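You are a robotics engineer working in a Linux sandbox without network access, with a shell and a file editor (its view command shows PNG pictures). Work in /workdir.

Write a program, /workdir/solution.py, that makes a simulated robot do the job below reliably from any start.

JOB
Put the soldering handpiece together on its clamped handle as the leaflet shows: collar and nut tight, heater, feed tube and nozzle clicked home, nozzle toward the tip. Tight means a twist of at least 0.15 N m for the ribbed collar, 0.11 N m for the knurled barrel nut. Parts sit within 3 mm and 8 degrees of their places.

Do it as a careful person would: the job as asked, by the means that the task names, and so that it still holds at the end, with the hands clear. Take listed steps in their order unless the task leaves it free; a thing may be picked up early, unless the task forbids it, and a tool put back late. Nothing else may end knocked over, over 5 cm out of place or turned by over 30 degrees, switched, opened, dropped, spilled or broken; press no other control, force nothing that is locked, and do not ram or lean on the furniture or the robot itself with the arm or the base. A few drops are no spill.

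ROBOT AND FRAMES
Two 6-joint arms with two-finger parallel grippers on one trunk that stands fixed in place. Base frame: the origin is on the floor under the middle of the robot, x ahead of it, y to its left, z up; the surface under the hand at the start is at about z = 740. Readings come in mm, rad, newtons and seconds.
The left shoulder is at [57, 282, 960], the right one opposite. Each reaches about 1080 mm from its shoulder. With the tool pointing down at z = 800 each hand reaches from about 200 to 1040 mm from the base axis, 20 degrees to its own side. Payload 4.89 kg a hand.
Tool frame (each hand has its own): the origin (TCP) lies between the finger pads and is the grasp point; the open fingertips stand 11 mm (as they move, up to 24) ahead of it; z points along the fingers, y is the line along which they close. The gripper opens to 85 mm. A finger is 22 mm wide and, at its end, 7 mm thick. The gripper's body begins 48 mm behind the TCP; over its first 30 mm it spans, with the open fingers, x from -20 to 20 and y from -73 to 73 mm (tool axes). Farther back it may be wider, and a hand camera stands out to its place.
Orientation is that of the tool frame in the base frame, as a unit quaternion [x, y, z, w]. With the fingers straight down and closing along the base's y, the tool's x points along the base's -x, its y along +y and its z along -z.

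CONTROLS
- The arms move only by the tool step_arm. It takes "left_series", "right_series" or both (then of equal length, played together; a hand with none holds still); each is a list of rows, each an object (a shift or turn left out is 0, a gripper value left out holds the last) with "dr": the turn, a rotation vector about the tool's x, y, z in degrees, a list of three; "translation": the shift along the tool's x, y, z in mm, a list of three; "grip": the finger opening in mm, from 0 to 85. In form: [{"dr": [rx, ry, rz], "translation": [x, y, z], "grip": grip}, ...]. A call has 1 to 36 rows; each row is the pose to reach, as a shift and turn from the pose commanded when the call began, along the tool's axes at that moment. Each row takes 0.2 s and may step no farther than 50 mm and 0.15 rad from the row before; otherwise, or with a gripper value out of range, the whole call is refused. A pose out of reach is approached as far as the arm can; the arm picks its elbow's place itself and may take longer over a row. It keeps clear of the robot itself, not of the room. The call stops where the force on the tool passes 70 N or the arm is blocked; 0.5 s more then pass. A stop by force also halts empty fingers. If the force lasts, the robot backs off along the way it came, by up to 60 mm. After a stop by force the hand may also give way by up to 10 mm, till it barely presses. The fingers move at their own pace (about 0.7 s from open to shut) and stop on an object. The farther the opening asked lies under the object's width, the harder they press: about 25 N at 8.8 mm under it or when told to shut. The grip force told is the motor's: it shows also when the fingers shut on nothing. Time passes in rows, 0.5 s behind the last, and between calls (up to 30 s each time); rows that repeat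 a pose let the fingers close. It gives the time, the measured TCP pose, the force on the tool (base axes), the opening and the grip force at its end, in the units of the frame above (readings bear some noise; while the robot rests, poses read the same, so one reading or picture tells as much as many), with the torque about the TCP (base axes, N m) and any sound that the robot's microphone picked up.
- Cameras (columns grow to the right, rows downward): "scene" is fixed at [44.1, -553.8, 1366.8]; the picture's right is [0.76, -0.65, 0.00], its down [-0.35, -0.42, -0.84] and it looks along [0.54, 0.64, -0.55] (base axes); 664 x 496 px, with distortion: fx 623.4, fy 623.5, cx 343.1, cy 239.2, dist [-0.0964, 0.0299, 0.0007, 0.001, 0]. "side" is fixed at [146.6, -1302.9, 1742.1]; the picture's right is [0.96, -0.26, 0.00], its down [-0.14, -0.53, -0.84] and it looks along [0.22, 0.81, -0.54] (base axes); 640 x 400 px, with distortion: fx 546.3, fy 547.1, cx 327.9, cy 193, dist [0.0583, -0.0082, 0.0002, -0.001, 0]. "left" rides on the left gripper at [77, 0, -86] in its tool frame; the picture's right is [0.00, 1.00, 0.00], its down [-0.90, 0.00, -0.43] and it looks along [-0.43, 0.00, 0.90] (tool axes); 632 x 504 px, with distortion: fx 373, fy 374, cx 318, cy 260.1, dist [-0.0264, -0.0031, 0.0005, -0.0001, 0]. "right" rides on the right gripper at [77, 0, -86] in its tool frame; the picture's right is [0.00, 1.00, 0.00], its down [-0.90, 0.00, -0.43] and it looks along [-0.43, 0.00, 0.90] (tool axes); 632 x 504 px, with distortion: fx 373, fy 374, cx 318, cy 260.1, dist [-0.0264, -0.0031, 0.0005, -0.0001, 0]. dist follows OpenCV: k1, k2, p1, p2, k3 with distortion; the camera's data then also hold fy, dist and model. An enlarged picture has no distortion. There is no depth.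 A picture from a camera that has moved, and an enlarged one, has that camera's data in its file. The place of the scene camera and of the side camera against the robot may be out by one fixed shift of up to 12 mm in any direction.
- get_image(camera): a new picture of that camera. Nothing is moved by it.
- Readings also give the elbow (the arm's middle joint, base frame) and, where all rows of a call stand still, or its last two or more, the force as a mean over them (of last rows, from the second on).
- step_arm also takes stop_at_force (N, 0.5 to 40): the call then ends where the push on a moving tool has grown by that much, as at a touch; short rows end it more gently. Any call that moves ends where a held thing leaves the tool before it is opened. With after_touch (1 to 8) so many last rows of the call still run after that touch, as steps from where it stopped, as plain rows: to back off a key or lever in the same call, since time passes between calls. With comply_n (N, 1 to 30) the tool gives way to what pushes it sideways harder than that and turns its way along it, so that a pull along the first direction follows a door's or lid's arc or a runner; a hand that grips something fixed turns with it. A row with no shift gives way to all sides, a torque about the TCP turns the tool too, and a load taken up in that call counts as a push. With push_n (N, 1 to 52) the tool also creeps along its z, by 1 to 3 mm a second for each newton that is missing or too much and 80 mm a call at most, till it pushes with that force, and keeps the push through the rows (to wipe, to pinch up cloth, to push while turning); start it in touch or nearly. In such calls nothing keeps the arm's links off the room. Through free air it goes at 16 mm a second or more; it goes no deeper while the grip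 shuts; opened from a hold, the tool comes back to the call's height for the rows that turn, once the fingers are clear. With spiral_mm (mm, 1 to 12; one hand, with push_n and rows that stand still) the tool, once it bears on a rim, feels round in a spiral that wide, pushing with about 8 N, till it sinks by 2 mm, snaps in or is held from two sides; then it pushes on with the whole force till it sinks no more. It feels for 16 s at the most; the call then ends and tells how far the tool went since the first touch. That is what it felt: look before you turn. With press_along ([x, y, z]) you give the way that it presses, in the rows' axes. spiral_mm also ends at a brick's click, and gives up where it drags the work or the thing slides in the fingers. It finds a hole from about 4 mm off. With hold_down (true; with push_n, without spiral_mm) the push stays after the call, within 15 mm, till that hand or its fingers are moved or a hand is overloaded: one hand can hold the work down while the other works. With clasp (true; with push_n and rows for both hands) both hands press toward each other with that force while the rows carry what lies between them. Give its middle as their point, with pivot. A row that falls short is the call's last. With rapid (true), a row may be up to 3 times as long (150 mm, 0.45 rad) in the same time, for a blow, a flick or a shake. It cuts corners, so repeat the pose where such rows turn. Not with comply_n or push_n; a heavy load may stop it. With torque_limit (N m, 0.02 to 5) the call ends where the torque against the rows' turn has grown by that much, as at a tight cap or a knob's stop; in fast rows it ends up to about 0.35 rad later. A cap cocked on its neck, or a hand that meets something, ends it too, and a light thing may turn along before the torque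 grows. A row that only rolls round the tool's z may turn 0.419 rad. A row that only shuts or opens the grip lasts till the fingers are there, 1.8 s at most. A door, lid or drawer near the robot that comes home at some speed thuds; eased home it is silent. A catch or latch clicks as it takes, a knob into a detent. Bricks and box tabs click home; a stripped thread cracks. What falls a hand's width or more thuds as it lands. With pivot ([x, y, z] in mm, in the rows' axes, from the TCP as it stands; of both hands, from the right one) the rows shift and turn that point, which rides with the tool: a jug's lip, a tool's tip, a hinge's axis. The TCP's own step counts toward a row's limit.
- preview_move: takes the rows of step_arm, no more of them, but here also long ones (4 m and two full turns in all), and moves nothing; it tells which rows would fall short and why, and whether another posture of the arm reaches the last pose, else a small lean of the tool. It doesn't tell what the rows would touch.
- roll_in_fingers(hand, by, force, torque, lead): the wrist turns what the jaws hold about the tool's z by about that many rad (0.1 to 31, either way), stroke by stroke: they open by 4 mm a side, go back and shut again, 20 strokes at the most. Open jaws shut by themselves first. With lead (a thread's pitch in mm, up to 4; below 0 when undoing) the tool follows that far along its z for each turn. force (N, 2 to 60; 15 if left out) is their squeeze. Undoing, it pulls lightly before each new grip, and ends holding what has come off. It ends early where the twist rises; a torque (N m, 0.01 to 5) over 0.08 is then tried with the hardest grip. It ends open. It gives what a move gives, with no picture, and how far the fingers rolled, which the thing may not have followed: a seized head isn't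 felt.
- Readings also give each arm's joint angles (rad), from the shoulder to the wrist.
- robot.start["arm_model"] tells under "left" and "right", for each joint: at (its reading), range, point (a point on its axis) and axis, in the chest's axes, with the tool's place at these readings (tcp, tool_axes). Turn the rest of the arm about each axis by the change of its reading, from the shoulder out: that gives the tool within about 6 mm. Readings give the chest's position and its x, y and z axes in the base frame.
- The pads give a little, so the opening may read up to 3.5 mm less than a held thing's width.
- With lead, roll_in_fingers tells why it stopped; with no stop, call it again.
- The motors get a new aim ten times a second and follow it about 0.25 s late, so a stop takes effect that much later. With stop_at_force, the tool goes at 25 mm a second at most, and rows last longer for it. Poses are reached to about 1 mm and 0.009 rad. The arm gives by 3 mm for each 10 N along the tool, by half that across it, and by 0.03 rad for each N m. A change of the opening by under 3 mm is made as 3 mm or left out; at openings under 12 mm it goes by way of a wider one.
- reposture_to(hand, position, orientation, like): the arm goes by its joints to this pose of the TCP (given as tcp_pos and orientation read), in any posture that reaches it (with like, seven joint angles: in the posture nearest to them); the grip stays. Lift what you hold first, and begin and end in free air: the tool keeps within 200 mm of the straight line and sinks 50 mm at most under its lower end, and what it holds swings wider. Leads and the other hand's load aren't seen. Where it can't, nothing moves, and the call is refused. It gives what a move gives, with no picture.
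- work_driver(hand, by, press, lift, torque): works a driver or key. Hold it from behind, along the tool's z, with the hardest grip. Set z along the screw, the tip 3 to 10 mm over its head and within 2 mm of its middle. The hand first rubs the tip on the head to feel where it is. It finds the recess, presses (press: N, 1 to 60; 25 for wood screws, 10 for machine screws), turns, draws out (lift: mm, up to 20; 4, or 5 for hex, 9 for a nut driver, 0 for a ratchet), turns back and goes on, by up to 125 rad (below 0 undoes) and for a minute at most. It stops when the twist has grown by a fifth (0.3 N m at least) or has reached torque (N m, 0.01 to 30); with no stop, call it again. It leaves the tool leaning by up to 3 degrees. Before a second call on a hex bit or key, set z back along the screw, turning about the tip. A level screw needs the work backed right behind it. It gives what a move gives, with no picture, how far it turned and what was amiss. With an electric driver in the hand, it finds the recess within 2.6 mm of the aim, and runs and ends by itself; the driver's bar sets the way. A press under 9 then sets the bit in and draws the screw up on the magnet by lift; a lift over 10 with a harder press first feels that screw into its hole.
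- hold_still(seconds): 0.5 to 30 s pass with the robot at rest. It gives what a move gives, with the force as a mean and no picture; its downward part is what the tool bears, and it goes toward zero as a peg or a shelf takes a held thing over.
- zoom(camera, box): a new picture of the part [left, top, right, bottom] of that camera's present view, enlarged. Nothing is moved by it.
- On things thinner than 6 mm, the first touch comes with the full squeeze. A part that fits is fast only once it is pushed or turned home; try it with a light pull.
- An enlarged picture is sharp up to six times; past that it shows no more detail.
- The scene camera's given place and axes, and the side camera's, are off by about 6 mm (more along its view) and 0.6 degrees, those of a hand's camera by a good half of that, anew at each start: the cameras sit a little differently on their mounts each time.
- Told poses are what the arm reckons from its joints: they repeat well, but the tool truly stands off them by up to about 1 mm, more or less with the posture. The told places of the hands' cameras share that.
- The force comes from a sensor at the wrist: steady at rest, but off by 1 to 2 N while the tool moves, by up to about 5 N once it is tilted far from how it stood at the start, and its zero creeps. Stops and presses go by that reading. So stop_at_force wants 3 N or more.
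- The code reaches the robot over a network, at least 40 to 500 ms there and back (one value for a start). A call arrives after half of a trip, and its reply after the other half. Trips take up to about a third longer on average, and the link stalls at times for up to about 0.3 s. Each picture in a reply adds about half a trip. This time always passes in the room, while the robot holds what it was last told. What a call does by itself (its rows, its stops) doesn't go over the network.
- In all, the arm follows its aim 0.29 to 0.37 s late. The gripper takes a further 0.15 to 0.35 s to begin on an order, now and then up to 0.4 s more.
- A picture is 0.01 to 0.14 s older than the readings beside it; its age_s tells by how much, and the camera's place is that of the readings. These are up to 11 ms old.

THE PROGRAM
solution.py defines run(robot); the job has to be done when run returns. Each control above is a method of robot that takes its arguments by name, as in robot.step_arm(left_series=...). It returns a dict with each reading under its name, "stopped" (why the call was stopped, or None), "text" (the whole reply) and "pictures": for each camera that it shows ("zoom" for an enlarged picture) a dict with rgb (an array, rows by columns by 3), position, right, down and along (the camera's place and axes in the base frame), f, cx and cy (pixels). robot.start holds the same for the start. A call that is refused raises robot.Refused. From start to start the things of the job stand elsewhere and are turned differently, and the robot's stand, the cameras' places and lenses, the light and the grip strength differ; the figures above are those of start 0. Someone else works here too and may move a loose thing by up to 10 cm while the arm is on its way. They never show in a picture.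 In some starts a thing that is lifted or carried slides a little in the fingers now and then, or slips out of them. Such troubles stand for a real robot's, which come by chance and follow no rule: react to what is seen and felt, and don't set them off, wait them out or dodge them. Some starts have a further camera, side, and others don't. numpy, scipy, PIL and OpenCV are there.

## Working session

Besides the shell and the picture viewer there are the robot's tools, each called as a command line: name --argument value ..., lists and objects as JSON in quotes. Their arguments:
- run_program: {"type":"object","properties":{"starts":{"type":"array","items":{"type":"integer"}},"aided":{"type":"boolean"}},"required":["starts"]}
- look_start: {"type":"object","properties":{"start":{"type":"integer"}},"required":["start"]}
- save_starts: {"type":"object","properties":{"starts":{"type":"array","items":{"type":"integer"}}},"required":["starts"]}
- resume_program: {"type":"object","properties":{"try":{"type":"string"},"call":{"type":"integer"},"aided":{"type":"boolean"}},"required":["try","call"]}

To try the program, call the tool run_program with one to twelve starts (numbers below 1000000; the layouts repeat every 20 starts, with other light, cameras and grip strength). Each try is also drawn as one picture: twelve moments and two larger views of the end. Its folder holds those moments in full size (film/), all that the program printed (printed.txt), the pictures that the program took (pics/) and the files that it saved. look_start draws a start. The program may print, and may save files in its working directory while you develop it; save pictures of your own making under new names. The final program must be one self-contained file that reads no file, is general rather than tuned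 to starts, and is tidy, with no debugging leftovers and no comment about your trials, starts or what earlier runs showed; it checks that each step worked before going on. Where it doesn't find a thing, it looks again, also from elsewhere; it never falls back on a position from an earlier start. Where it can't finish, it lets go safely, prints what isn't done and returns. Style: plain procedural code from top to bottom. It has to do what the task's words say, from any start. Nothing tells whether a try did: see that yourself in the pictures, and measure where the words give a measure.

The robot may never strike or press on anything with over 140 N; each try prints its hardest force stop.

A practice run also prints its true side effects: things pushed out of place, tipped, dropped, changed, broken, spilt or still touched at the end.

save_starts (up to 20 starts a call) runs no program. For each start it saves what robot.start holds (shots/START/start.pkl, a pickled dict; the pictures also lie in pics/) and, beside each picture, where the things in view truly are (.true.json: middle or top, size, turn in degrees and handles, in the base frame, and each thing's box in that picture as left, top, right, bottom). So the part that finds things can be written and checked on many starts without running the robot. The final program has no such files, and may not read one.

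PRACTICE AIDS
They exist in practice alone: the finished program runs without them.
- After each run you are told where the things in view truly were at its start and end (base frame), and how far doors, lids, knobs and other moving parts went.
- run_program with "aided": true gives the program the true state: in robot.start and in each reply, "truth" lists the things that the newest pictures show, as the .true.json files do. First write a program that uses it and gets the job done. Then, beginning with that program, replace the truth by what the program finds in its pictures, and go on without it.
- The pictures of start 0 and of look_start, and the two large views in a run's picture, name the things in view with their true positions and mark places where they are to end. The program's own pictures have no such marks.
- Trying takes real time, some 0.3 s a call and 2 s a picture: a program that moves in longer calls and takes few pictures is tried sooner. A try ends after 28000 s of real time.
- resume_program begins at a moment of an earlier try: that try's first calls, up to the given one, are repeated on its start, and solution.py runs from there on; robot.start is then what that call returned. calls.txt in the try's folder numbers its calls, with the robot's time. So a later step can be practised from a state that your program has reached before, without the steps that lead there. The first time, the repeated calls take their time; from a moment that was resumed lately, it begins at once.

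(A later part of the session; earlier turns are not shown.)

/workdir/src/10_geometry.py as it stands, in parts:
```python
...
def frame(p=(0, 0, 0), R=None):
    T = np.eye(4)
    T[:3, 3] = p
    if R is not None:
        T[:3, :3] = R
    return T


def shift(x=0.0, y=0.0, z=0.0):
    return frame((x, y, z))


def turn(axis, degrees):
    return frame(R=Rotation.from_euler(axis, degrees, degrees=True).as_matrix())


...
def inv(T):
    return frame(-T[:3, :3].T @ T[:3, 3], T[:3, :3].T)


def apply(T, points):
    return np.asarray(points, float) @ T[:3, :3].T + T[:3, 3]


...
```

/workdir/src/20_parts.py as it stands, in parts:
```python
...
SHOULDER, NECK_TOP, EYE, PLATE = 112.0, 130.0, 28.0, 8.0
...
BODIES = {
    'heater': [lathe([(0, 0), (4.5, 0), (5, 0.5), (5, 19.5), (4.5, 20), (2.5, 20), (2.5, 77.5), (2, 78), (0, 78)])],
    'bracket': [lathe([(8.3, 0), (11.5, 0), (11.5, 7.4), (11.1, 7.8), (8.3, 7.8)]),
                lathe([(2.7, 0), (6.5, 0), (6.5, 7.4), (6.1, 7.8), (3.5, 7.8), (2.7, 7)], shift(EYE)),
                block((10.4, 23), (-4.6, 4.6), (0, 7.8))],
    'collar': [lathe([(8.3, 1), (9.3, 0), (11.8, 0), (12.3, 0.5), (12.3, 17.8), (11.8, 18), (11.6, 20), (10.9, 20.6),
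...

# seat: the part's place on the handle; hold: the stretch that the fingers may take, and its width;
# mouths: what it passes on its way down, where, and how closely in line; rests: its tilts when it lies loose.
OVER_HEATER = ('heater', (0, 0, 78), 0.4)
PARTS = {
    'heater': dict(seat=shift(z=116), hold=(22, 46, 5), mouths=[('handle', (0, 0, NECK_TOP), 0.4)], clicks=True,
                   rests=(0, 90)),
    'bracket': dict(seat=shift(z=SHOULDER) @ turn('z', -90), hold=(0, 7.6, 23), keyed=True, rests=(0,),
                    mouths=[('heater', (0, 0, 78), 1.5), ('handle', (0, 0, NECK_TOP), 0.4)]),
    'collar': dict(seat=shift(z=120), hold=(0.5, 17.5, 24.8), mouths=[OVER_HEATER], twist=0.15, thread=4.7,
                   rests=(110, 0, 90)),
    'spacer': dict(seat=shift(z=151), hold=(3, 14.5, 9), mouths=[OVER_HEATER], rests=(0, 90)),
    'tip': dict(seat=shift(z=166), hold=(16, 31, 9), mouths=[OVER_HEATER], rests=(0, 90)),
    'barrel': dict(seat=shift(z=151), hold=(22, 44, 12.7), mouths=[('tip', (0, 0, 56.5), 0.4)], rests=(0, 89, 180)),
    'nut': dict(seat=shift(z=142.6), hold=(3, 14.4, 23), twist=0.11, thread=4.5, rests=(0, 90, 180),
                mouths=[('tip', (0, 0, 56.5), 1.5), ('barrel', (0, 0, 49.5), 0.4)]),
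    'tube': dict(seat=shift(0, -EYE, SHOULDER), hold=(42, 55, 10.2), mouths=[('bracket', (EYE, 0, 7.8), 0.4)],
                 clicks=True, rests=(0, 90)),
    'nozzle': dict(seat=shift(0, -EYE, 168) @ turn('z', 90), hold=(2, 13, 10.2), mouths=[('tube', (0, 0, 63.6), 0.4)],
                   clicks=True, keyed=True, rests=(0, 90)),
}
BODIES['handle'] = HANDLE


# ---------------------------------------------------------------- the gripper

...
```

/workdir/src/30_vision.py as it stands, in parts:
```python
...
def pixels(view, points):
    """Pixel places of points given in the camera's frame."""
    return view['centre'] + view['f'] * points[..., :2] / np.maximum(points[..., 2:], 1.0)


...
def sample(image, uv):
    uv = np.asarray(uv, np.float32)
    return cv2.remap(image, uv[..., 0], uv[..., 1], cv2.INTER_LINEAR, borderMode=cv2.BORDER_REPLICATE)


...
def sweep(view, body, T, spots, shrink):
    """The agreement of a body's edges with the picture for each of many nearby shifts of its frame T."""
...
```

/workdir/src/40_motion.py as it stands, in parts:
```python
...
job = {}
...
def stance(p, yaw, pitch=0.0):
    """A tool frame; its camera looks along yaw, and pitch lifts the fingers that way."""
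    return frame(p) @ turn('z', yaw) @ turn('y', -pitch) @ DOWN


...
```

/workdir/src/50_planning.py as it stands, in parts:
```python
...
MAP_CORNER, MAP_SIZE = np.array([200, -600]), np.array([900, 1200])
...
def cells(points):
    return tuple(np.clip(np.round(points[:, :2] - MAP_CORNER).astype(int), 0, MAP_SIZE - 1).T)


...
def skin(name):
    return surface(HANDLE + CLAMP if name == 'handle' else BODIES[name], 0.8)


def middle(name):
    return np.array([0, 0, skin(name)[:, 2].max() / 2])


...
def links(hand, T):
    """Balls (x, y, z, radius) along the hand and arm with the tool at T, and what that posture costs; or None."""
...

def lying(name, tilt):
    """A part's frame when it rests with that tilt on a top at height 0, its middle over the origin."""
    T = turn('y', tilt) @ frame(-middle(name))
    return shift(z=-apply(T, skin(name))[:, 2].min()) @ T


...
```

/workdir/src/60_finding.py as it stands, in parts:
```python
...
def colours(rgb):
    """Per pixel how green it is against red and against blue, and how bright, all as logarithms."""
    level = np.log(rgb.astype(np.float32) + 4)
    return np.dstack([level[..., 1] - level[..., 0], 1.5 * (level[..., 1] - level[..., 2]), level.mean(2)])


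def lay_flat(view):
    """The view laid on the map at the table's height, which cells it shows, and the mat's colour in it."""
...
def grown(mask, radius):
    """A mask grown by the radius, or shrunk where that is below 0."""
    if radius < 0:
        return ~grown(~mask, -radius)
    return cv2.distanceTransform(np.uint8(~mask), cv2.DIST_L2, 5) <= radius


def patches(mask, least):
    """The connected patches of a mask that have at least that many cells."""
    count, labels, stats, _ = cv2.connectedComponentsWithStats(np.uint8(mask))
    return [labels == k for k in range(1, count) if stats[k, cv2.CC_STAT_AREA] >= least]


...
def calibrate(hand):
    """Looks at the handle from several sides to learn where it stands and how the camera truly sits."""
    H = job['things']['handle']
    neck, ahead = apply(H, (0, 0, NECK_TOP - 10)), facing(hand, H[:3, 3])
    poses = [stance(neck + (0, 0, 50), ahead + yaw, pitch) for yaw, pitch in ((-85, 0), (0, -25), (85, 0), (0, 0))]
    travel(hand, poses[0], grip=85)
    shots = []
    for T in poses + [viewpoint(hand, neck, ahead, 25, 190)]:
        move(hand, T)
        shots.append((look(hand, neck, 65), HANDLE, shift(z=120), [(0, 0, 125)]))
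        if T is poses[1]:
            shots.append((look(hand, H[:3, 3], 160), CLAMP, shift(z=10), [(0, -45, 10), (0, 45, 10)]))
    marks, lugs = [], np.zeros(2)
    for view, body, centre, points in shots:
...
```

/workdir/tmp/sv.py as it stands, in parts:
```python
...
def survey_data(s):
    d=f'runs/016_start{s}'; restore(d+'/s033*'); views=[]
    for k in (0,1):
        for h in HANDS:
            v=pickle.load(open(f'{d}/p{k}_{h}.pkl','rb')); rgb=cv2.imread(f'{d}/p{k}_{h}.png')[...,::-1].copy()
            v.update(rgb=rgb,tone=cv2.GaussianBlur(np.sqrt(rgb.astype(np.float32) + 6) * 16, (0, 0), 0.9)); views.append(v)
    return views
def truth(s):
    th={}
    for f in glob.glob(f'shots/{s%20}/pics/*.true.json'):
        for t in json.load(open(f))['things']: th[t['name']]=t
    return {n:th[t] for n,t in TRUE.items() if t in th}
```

View /workdir/tmp/m.png

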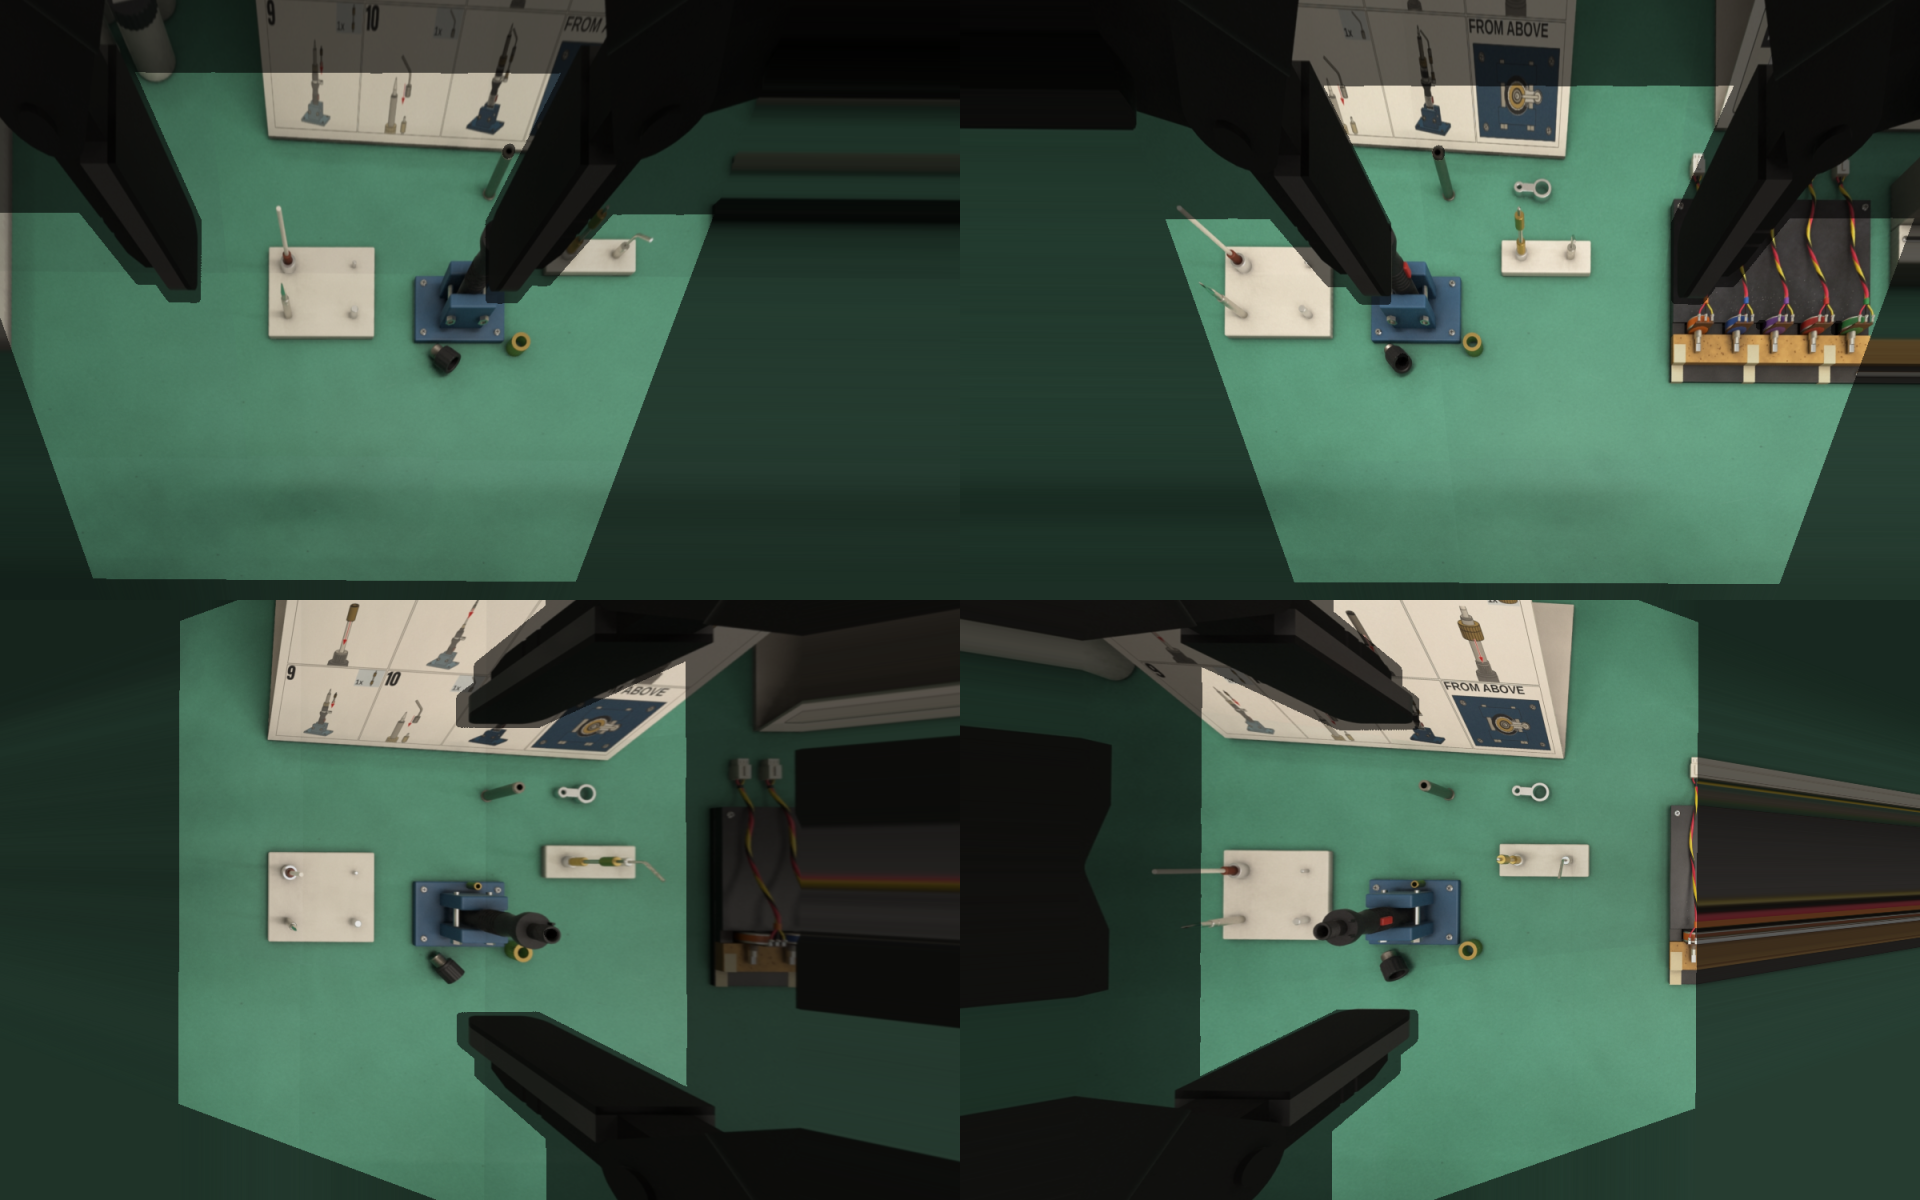

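```bash
cd /workdir && python3 - <<'E'
s=open('src/20_parts.py').read()
a=s.index('# seat: the part'); b=s.index("BODIES['handle']")
s=s[:a]+'''# seat: the part's place on the handle; hold: the stretch that the fingers may take, and its width;
# mouths: what it passes on its way down, where, and how closely in line; thread: how far over its seat it
# comes to rest before it is screwed down; rests: how it may stand or lie when loose, as (tilt, spin).
OVER_HEATER = ('heater', (0, 0, 78), 0.4)
STANDS, LIES, ON_ITS_HEAD = (0, 0), (90, 0), (180, 0)
PARTS = {
    'heater': dict(seat=shift(z=116), hold=(22, 46, 5), mouths=[('handle', (0, 0, NECK_TOP), 0.4)], clicks=True,
                   rests=[STANDS, (91.5, 0)]),
    'bracket': dict(seat=shift(z=SHOULDER) @ turn('z', -90), hold=(0, 7.6, 23), keyed=True, rests=[STANDS],
                    mouths=[('heater', (0, 0, 78), 1.5), ('handle', (0, 0, NECK_TOP), 0.4)]),
    'collar': dict(seat=shift(z=120), hold=(0.5, 17.5, 24.8), mouths=[OVER_HEATER], twist=0.15, thread=4.7,
                   rests=[(110, 0), STANDS, LIES, ON_ITS_HEAD]),
    'spacer': dict(seat=shift(z=151.5), hold=(3, 14.5, 9), mouths=[OVER_HEATER], brass=True, rests=[STANDS, LIES]),
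    'tip': dict(seat=shift(z=166.6), hold=(16, 31, 9), mouths=[OVER_HEATER], rests=[STANDS, LIES]),
    'barrel': dict(seat=shift(z=151.5), hold=(22, 44, 12.7), mouths=[('tip', (0, 0, 56.5), 0.4)],
                   rests=[STANDS, (91.5, 0), ON_ITS_HEAD]),
    'nut': dict(seat=shift(z=144), hold=(3, 14.4, 23), twist=0.11, thread=4.0, brass=True,
                mouths=[('tip', (0, 0, 56.5), 1.5), ('barrel', (0, 0, 49.5), 0.4)], rests=[STANDS, LIES, ON_ITS_HEAD]),
    'tube': dict(seat=shift(0, -EYE, SHOULDER), hold=(42, 55, 10.2), mouths=[('bracket', (EYE, 0, 7.8), 0.4)],
                 clicks=True, rests=[STANDS, LIES]),
    'nozzle': dict(seat=shift(0, -EYE, 168) @ turn('z', 90), hold=(2, 13, 10.2), mouths=[('tube', (0, 0, 63.6), 0.4)],
                   clicks=True, keyed=True, rests=[STANDS, (90, 80), (90, -80)]),
}
'''+s[b:]
open('src/20_parts.py','w').write(s)
s=open('src/50_planning.py').read()
s=s.replace('''def lying(name, tilt):
    """A part's frame when it rests with that tilt on a top at height 0, its middle over the origin."""
    T = turn('y', tilt) @ frame(-middle(name))''','''def lying(name, tilt, spin=0):
    """A part's frame when it rests with that tilt on a top at height 0, its middle over the origin."""
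    T = turn('y', tilt) @ turn('z', spin) @ frame(-middle(name))''')
open('src/50_planning.py','w').write(s)
s=open('src/60_finding.py').read()
s=s.replace('''    poses = [stance(neck + (0, 0, 50), ahead + yaw, pitch) for yaw, pitch in ((-85, 0), (0, -25), (85, 0), (0, 0))]
''','''    steepest = next((p for p in range(-25, 15, 5) if links(hand, stance(neck + (0, 0, 50), ahead, p))), 15)
    poses = [stance(neck + (0, 0, 50), ahead + yaw, pitch) for yaw, pitch in ((-85, 0), (0, steepest), (85, 0), (0, 0))]
''')
open('src/60_finding.py','w').write(s)
E
cat > src/65_survey.py <<'E'


def footprint(name, T):
    mask = np.zeros(MAP_SIZE, bool)
    mask[cells(apply(T, skin(name)))] = True
    return mask


def map_bench(views):
    """Notes how high the bench stands under the loose things; gives the cells where a small thing shows."""
    bare, pale = np.zeros((2, *MAP_SIZE), bool)
    shown, odd = np.zeros((2, *MAP_SIZE), int)
    for view in views:
        flat, view['seen'], mat = lay_flat(view)
        tint = colours(flat) - mat
        green = np.hypot(tint[..., 0], tint[..., 1]) < 0.2
        stands_out = np.linalg.norm(colours(flat) - colours(cv2.medianBlur(flat, 45)), axis=2) > 0.16
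        bare |= view['seen'] & green
        pale |= view['seen'] & ~green & (tint[..., 2] > 0)
        shown += view['seen']
        odd += view['seen'] & grown(grown(view['seen'] & stands_out, 10), -6)
    clamp = grown(footprint('handle', job['things']['handle']), 1)
    ground, wide = np.where(clamp, PLATE, 0).astype(np.float32), np.zeros(MAP_SIZE, bool)
    for patch in patches(grown(~bare & ~grown(clamp, 4), -17), 1):
        patch = grown(patch, 17)
        if patch.sum() > 40000:
            wide |= grown(patch, 8) & ~bare
        elif patch.sum() > 2500:
            corners = cv2.boxPoints(cv2.minAreaRect(cv2.findNonZero(np.uint8(patch))))
            cv2.fillConvexPoly(ground, corners.round().astype(np.int32), PLATE)
    # Wide things count as 40 mm high; from a wide pale one, as a leaflet, a steep slope rises away from the robot.
    sheets = grown(grown(wide & pale, -20), 28) & wide
    ground[wide] = 40
    slope = np.minimum(2.0 * np.cumsum(np.maximum.accumulate(sheets, axis=0), axis=0), 275)
    job['ground'] = job['table'] + np.where(slope > 0, slope + 5, ground).astype(np.float32)
    job['sides'] = MAP_CORNER[1] + np.flatnonzero(bare.sum(0) > 40)[[0, -1]]
    return (odd >= np.maximum(1, np.minimum(shown, 0.5 * shown + 0.9))) & ~grown(wide, 3)
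E
cat > tmp/f4.py <<'E'
from tmp.sv import *
ims=[]
for s in (32,28,25,31,26,34):
    views=survey_data(s); t=time.time()
    spots=map_bench(views); print(s,time.time()-t,spots.sum(),job['sides'])
    g=job['ground']-job['table']
    im=np.dstack([np.clip(np.sqrt(g)*15,0,255)]*3).astype(np.uint8); im[spots,2]=255
    for n,t in truth(s).items(): cv2.circle(im,(int(t['centre'][1]+600),int(t['centre'][0]-200)),3,(0,255,0),-1)
    ims.append(im[:750,100:][::-1,::-1])
cv2.imwrite('tmp/m.png',cv2.resize(np.vstack([np.hstack(ims[i:i+2]) for i in (0,2,4)]),None,fx=.75,fy=.75,interpolation=cv2.INTER_AREA))
E
./py tmp/f4.py
```

```text
32 4.139473915100098 40349 [-563  584]
28 3.294940233230591 41079 [-459  599]
25 2.5271565914154053 41846 [-560  584]
31 2.682451009750366 39767 [-512  599]
26 2.610706329345703 44676 [-560  587]
34 5.876148700714111 41639 [-560  590]
```

View /workdir/tmp/m.png

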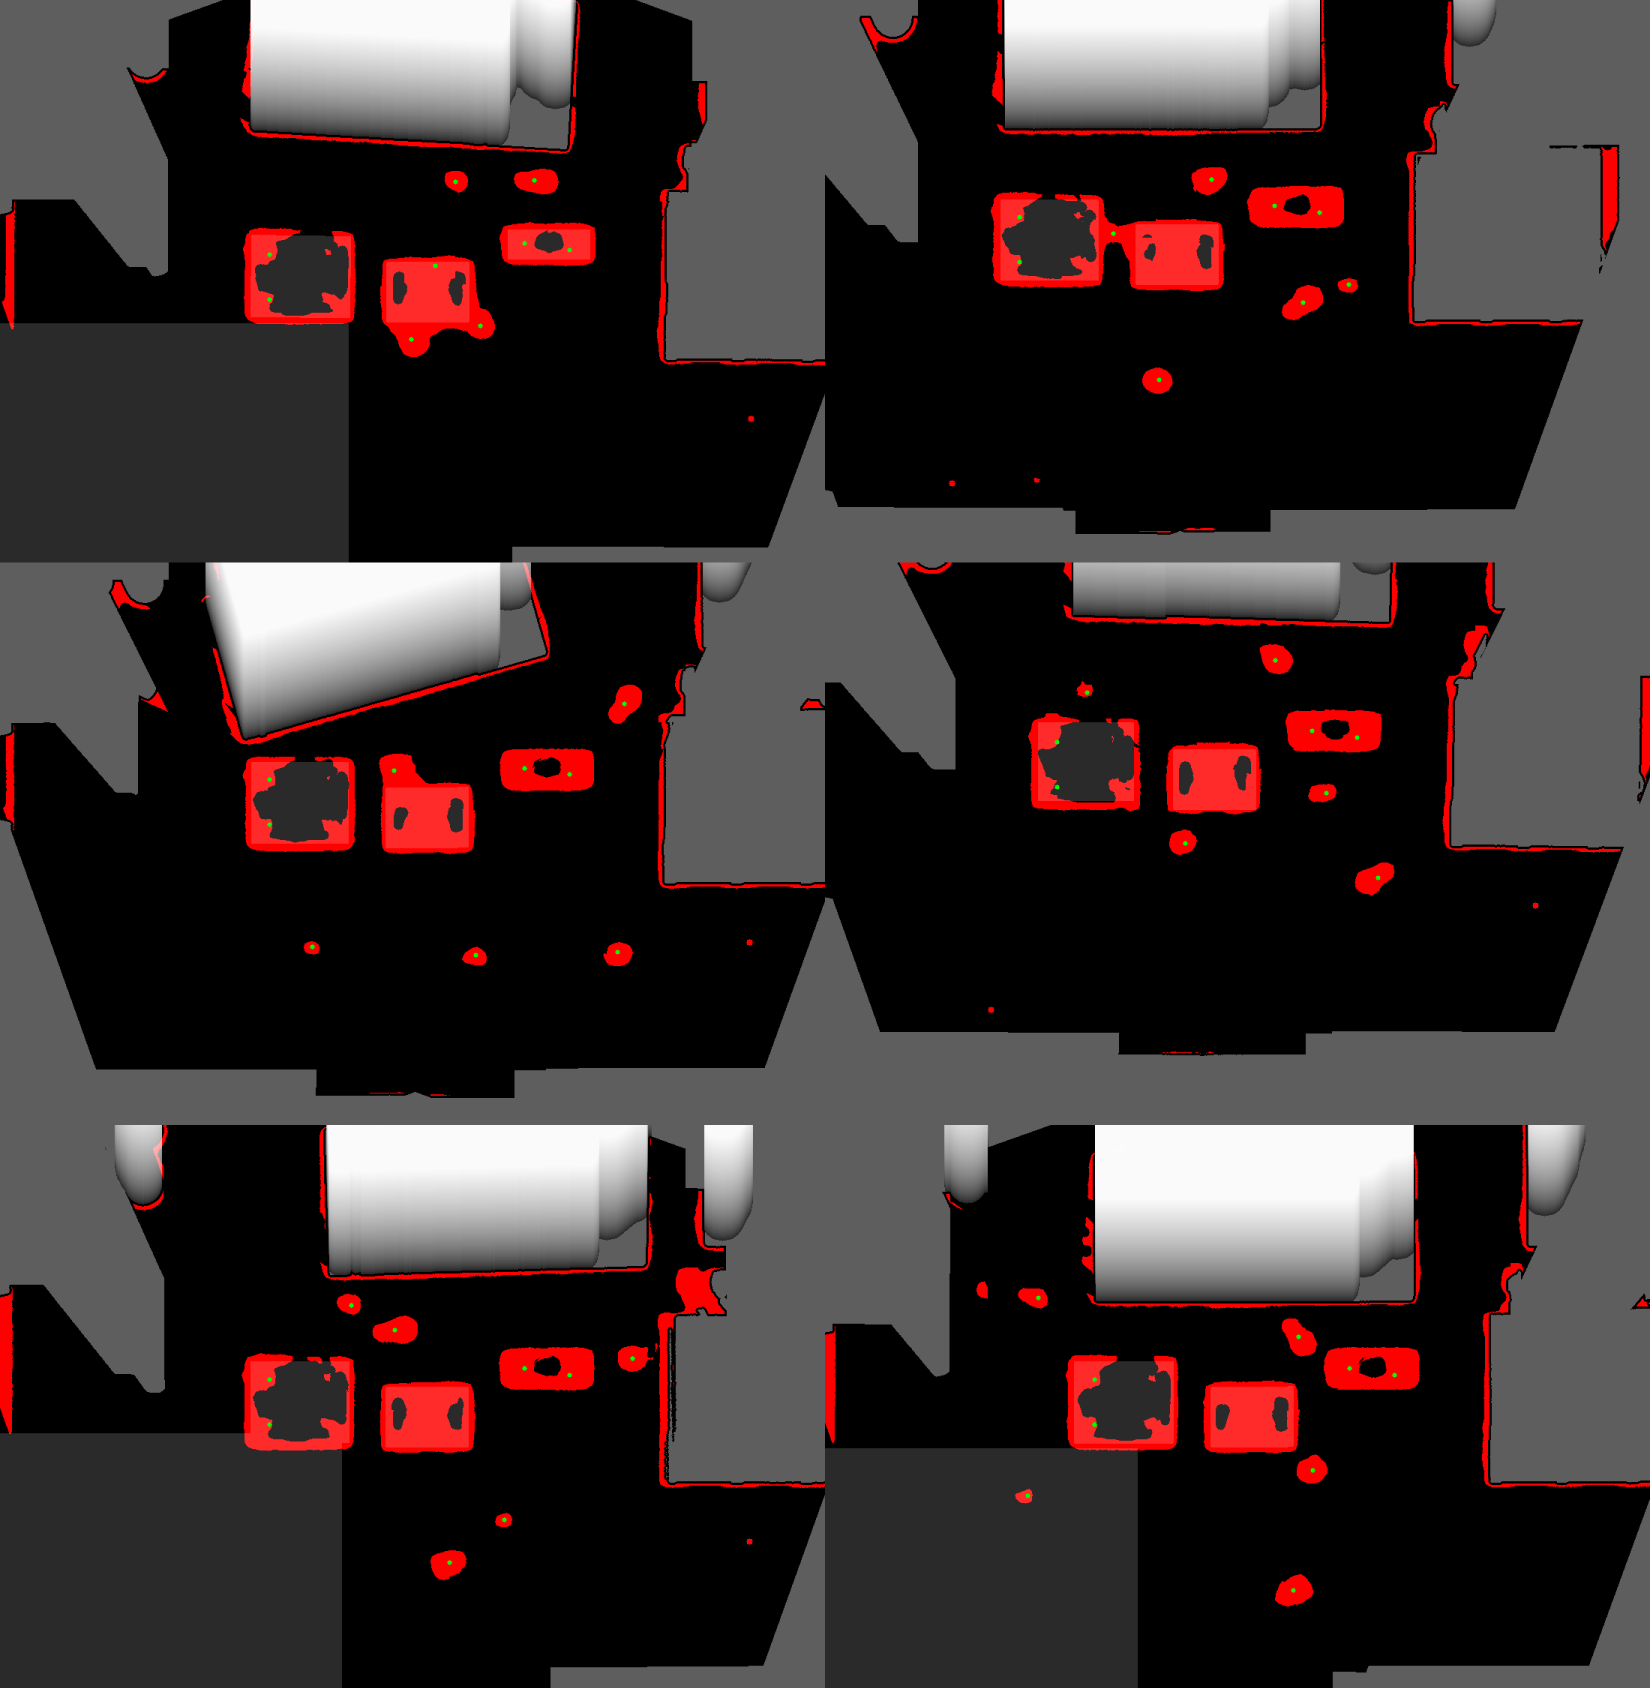

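```bash
cd /workdir && cat > src/65_survey.py <<'E'


def footprint(name, T, above=-1e3):
    mask, points = np.zeros(MAP_SIZE, bool), apply(T, skin(name))
    mask[cells(points[points[:, 2] > job['table'] + above])] = True
    return mask


def map_bench(views):
    """Notes how high the bench stands under the loose things; gives the cells where a small thing shows."""
    bare, pale = np.zeros((2, *MAP_SIZE), bool)
    shown, odd = np.zeros((2, *MAP_SIZE), int)
    for view in views:
        flat, view['seen'], mat = lay_flat(view)
        tint = colours(flat) - mat
        green = np.hypot(tint[..., 0], tint[..., 1]) < 0.2
        stands_out = np.linalg.norm(colours(flat) - colours(cv2.medianBlur(flat, 45)), axis=2) > 0.16
        bare |= view['seen'] & green
        pale |= view['seen'] & ~green & (tint[..., 2] > 0)
        shown += view['seen']
        odd += view['seen'] & grown(grown(view['seen'] & stands_out, 10), -6)
    bare = max(patches(grown(bare, -1), 1), key=np.count_nonzero)
    bare = grown(bare, 1)
    clamp = grown(footprint('handle', job['things']['handle']), 1)
    ground, wide = np.where(clamp, PLATE, 0).astype(np.float32), np.zeros(MAP_SIZE, bool)
    for patch in patches(grown(~bare & ~grown(clamp, 4), -15), 1):
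        patch = grown(patch, 15)
        if patch.sum() > 40000 or not shown[patch].all():
            wide |= grown(patch, 8) & ~bare
        elif patch.sum() > 2500:
            corners = cv2.boxPoints(cv2.minAreaRect(cv2.findNonZero(np.uint8(patch))))
            cv2.fillConvexPoly(ground, corners.round().astype(np.int32), PLATE)
    # Wide things count as 40 mm high; from a wide pale one, as a leaflet, a steep slope rises away from the robot.
    ground[wide], sheets = 40, np.zeros(MAP_SIZE, np.uint8)
    for patch in patches(grown(wide & pale, 2), 3000):
        if grown(patch, -22).any():
            cv2.fillConvexPoly(sheets, cv2.convexHull(cv2.findNonZero(np.uint8(patch))), 1)
    slope = np.minimum(2.0 * np.cumsum(np.maximum.accumulate(sheets, axis=0), axis=0), 270)
    job['ground'] = job['table'] + np.where(slope > 0, slope + 5, ground).astype(np.float32)
    job['sides'] = MAP_CORNER[1] + np.flatnonzero(bare.sum(0) > 40)[[0, -1]]
    jaws = grown(footprint('handle', job['things']['handle'], 12), 3)
    return (odd >= np.maximum(1, np.minimum(shown, 0.5 * shown + 0.9))) & ~grown(wide, 9) & ~jaws


def brassy(view, name, T):
    """How far the yellowest of a part's place in a view is from grey."""
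    uv = pixels(view, apply(inv(view['eye']) @ T, skin(name)[::7]))
    tint = colours(sample(view['rgb'], uv[None]))[0]
    return np.percentile(tint[:, 1] / 1.5 - tint[:, 0], 85)


def guesses(views, name, rests, spots):
    """The few frames at which a part's outline lies best on the edges in two of the views."""
    places = np.argwhere(spots[::2, ::2]) * 2
    tiles = np.unique(places // 70, axis=0, return_inverse=True)[1].ravel()
    found = []
    for tile in (places[tiles == k] for k in range(tiles.max() + 1)):
        points = np.column_stack([tile + MAP_CORNER, job['ground'][tuple(tile.T)]])
        mine = [view for view in views if view['seen'][tuple(tile.T)].any()]
        for tilt, spin in rests:
            for yaw in [0] if tilt % 180 == 0 and not PARTS[name].get('keyed') else range(0, 360, 15):
                T = turn('z', yaw) @ lying(name, tilt, spin)
                scores = np.sort([np.zeros(len(tile))] + [sweep(view, BODIES[name], T, points, 3) * view['seen'][tuple(tile.T)]
                                                          for view in mine], axis=0)[-2:].sum(0)
                found.append((scores.max(), frame(points[scores.argmax()]) @ T))
    best = []
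    for score, T in sorted(found, key=lambda f: -f[0]):
        if len(best) < 5 and sum(np.linalg.norm(apply(T - U, middle(name))) < 12 for _, U in best) < 2:
            best.append((score, T))
    return best
E
cat > tmp/f5.py <<'E'
from tmp.sv import *
import sys
for s in map(int,sys.argv[1:]):
    views=survey_data(s); t=time.time()
    spots=map_bench(views); print(s,time.time()-t,spots.sum(),job['sides'])
    tr=truth(s)
    for n in PARTS:
        t=time.time(); g=guesses(views,n,PARTS[n]['rests'][:1],spots)
        print('  %-8s %.1fs'%(n,time.time()-t),' | '.join('%.2f d=%.0f'%(sc,np.linalg.norm(apply(T,middle(n))[:2]-tr[n]['centre'][:2])) for sc,T in g))
E
./py tmp/f5.py 32 28 & ./py tmp/f5.py 20 34 > tmp/o2.txt; wait; cat tmp/o2.txt
```

```text
32 6.251603603363037 27538 [-502  584]
  heater   1.1s 1.22 d=3 | 0.92 d=2 | 0.67 d=33 | 0.67 d=352 | 0.67 d=212
  bracket  36.8s 1.36 d=15 | 1.08 d=14 | 1.02 d=206 | 1.01 d=208 | 0.69 d=13
  collar   33.7s 1.12 d=1 | 0.90 d=3 | 0.82 d=100 | 0.80 d=103 | 0.77 d=279
  spacer   0.4s 1.18 d=1 | 1.08 d=183 | 0.86 d=109 | 0.83 d=98 | 0.82 d=144
  tip      0.6s 0.87 d=3 | 0.79 d=361 | 0.79 d=62 | 0.79 d=367 | 0.72 d=82
  barrel   0.9s 1.51 d=2 | 0.95 d=122 | 0.75 d=122 | 0.73 d=270 | 0.70 d=114
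  nut      1.1s 1.70 d=3 | 1.20 d=1 | 1.08 d=211 | 0.95 d=292 | 0.90 d=296
  tube     1.0s 0.95 d=2 | 0.60 d=346 | 0.50 d=128 | 0.48 d=118 | 0.47 d=336
  nozzle   17.5s 0.96 d=8 | 0.89 d=9 | 0.72 d=398 | 0.71 d=189 | 0.66 d=56
28 5.5681047439575195 27282 [-397  599]
  heater   1.4s 1.28 d=2 | 0.78 d=182 | 0.68 d=54 | 0.68 d=115 | 0.67 d=74
  bracket  42.3s 1.37 d=11 | 1.17 d=11 | 0.78 d=216 | 0.78 d=216 | 0.69 d=19
  collar   40.6s 0.83 d=6 | 0.81 d=201 | 0.80 d=6 | 0.79 d=198 | 0.77 d=274
  spacer   0.6s 1.53 d=2 | 1.31 d=110 | 1.08 d=79 | 0.90 d=142 | 0.82 d=448
  tip      0.8s 0.90 d=2 | 0.89 d=211 | 0.82 d=359 | 0.81 d=136 | 0.75 d=58
  barrel   1.1s 0.99 d=216 | 0.71 d=95 | 0.67 d=133 | 0.65 d=11 | 0.59 d=211
  nut      1.2s 1.77 d=1 | 1.22 d=230 | 1.07 d=222 | 0.97 d=283 | 0.83 d=268
  tube     1.1s 0.96 d=1 | 0.57 d=342 | 0.55 d=129 | 0.47 d=351 | 0.42 d=220
  nozzle   24.2s 1.01 d=6 | 0.90 d=6 | 0.76 d=285 | 0.72 d=59 | 0.69 d=287
20 6.250596046447754 29427 [-490  589]
  heater   1.4s 1.31 d=2 | 0.96 d=2 | 0.73 d=72 | 0.69 d=78 | 0.68 d=349
  bracket  40.0s 1.46 d=11 | 1.40 d=9 | 0.81 d=123 | 0.81 d=123 | 0.68 d=289
  collar   36.6s 1.12 d=3 | 1.01 d=5 | 0.89 d=246 | 0.85 d=146 | 0.84 d=145
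  spacer   0.4s 1.61 d=2 | 1.37 d=69 | 0.90 d=292 | 0.83 d=82 | 0.82 d=152
  tip      0.6s 0.98 d=0 | 0.82 d=209 | 0.81 d=361 | 0.79 d=221 | 0.77 d=113
  barrel   1.0s 1.51 d=1 | 0.96 d=283 | 0.72 d=286 | 0.72 d=163 | 0.71 d=147
  nut      0.7s 1.77 d=2 | 1.17 d=117 | 1.16 d=118 | 1.08 d=417 | 0.74 d=411
  tube     1.0s 0.88 d=2 | 0.67 d=292 | 0.61 d=342 | 0.51 d=13 | 0.50 d=139
  nozzle   24.4s 0.97 d=6 | 0.91 d=6 | 0.71 d=66 | 0.68 d=66 | 0.67 d=61
34 6.1855058670043945 28888 [-494  590]
  heater   1.5s 1.27 d=2 | 1.09 d=3 | 0.72 d=210 | 0.69 d=212 | 0.65 d=126
  bracket  46.8s 1.29 d=13 | 1.19 d=13 | 0.84 d=178 | 0.84 d=178 | 0.63 d=281
  collar   46.5s 0.87 d=1 | 0.82 d=156 | 0.78 d=152 | 0.78 d=162 | 0.78 d=3
  spacer   0.6s 1.24 d=3 | 0.98 d=515 | 0.96 d=193 | 0.94 d=275 | 0.76 d=128
  tip      0.9s 0.97 d=2 | 0.84 d=361 | 0.82 d=213 | 0.81 d=2 | 0.81 d=363
  barrel   1.2s 1.37 d=1 | 0.78 d=423 | 0.76 d=127 | 0.75 d=317 | 0.70 d=431
  nut      1.0s 1.72 d=1 | 1.03 d=165 | 0.99 d=165 | 0.91 d=313 | 0.87 d=312
  tube     1.3s 0.77 d=1 | 0.70 d=426 | 0.58 d=133 | 0.54 d=344 | 0.51 d=131
  nozzle   26.3s 0.83 d=8 | 0.81 d=6 | 0.69 d=402 | 0.69 d=59 | 0.69 d=404
```

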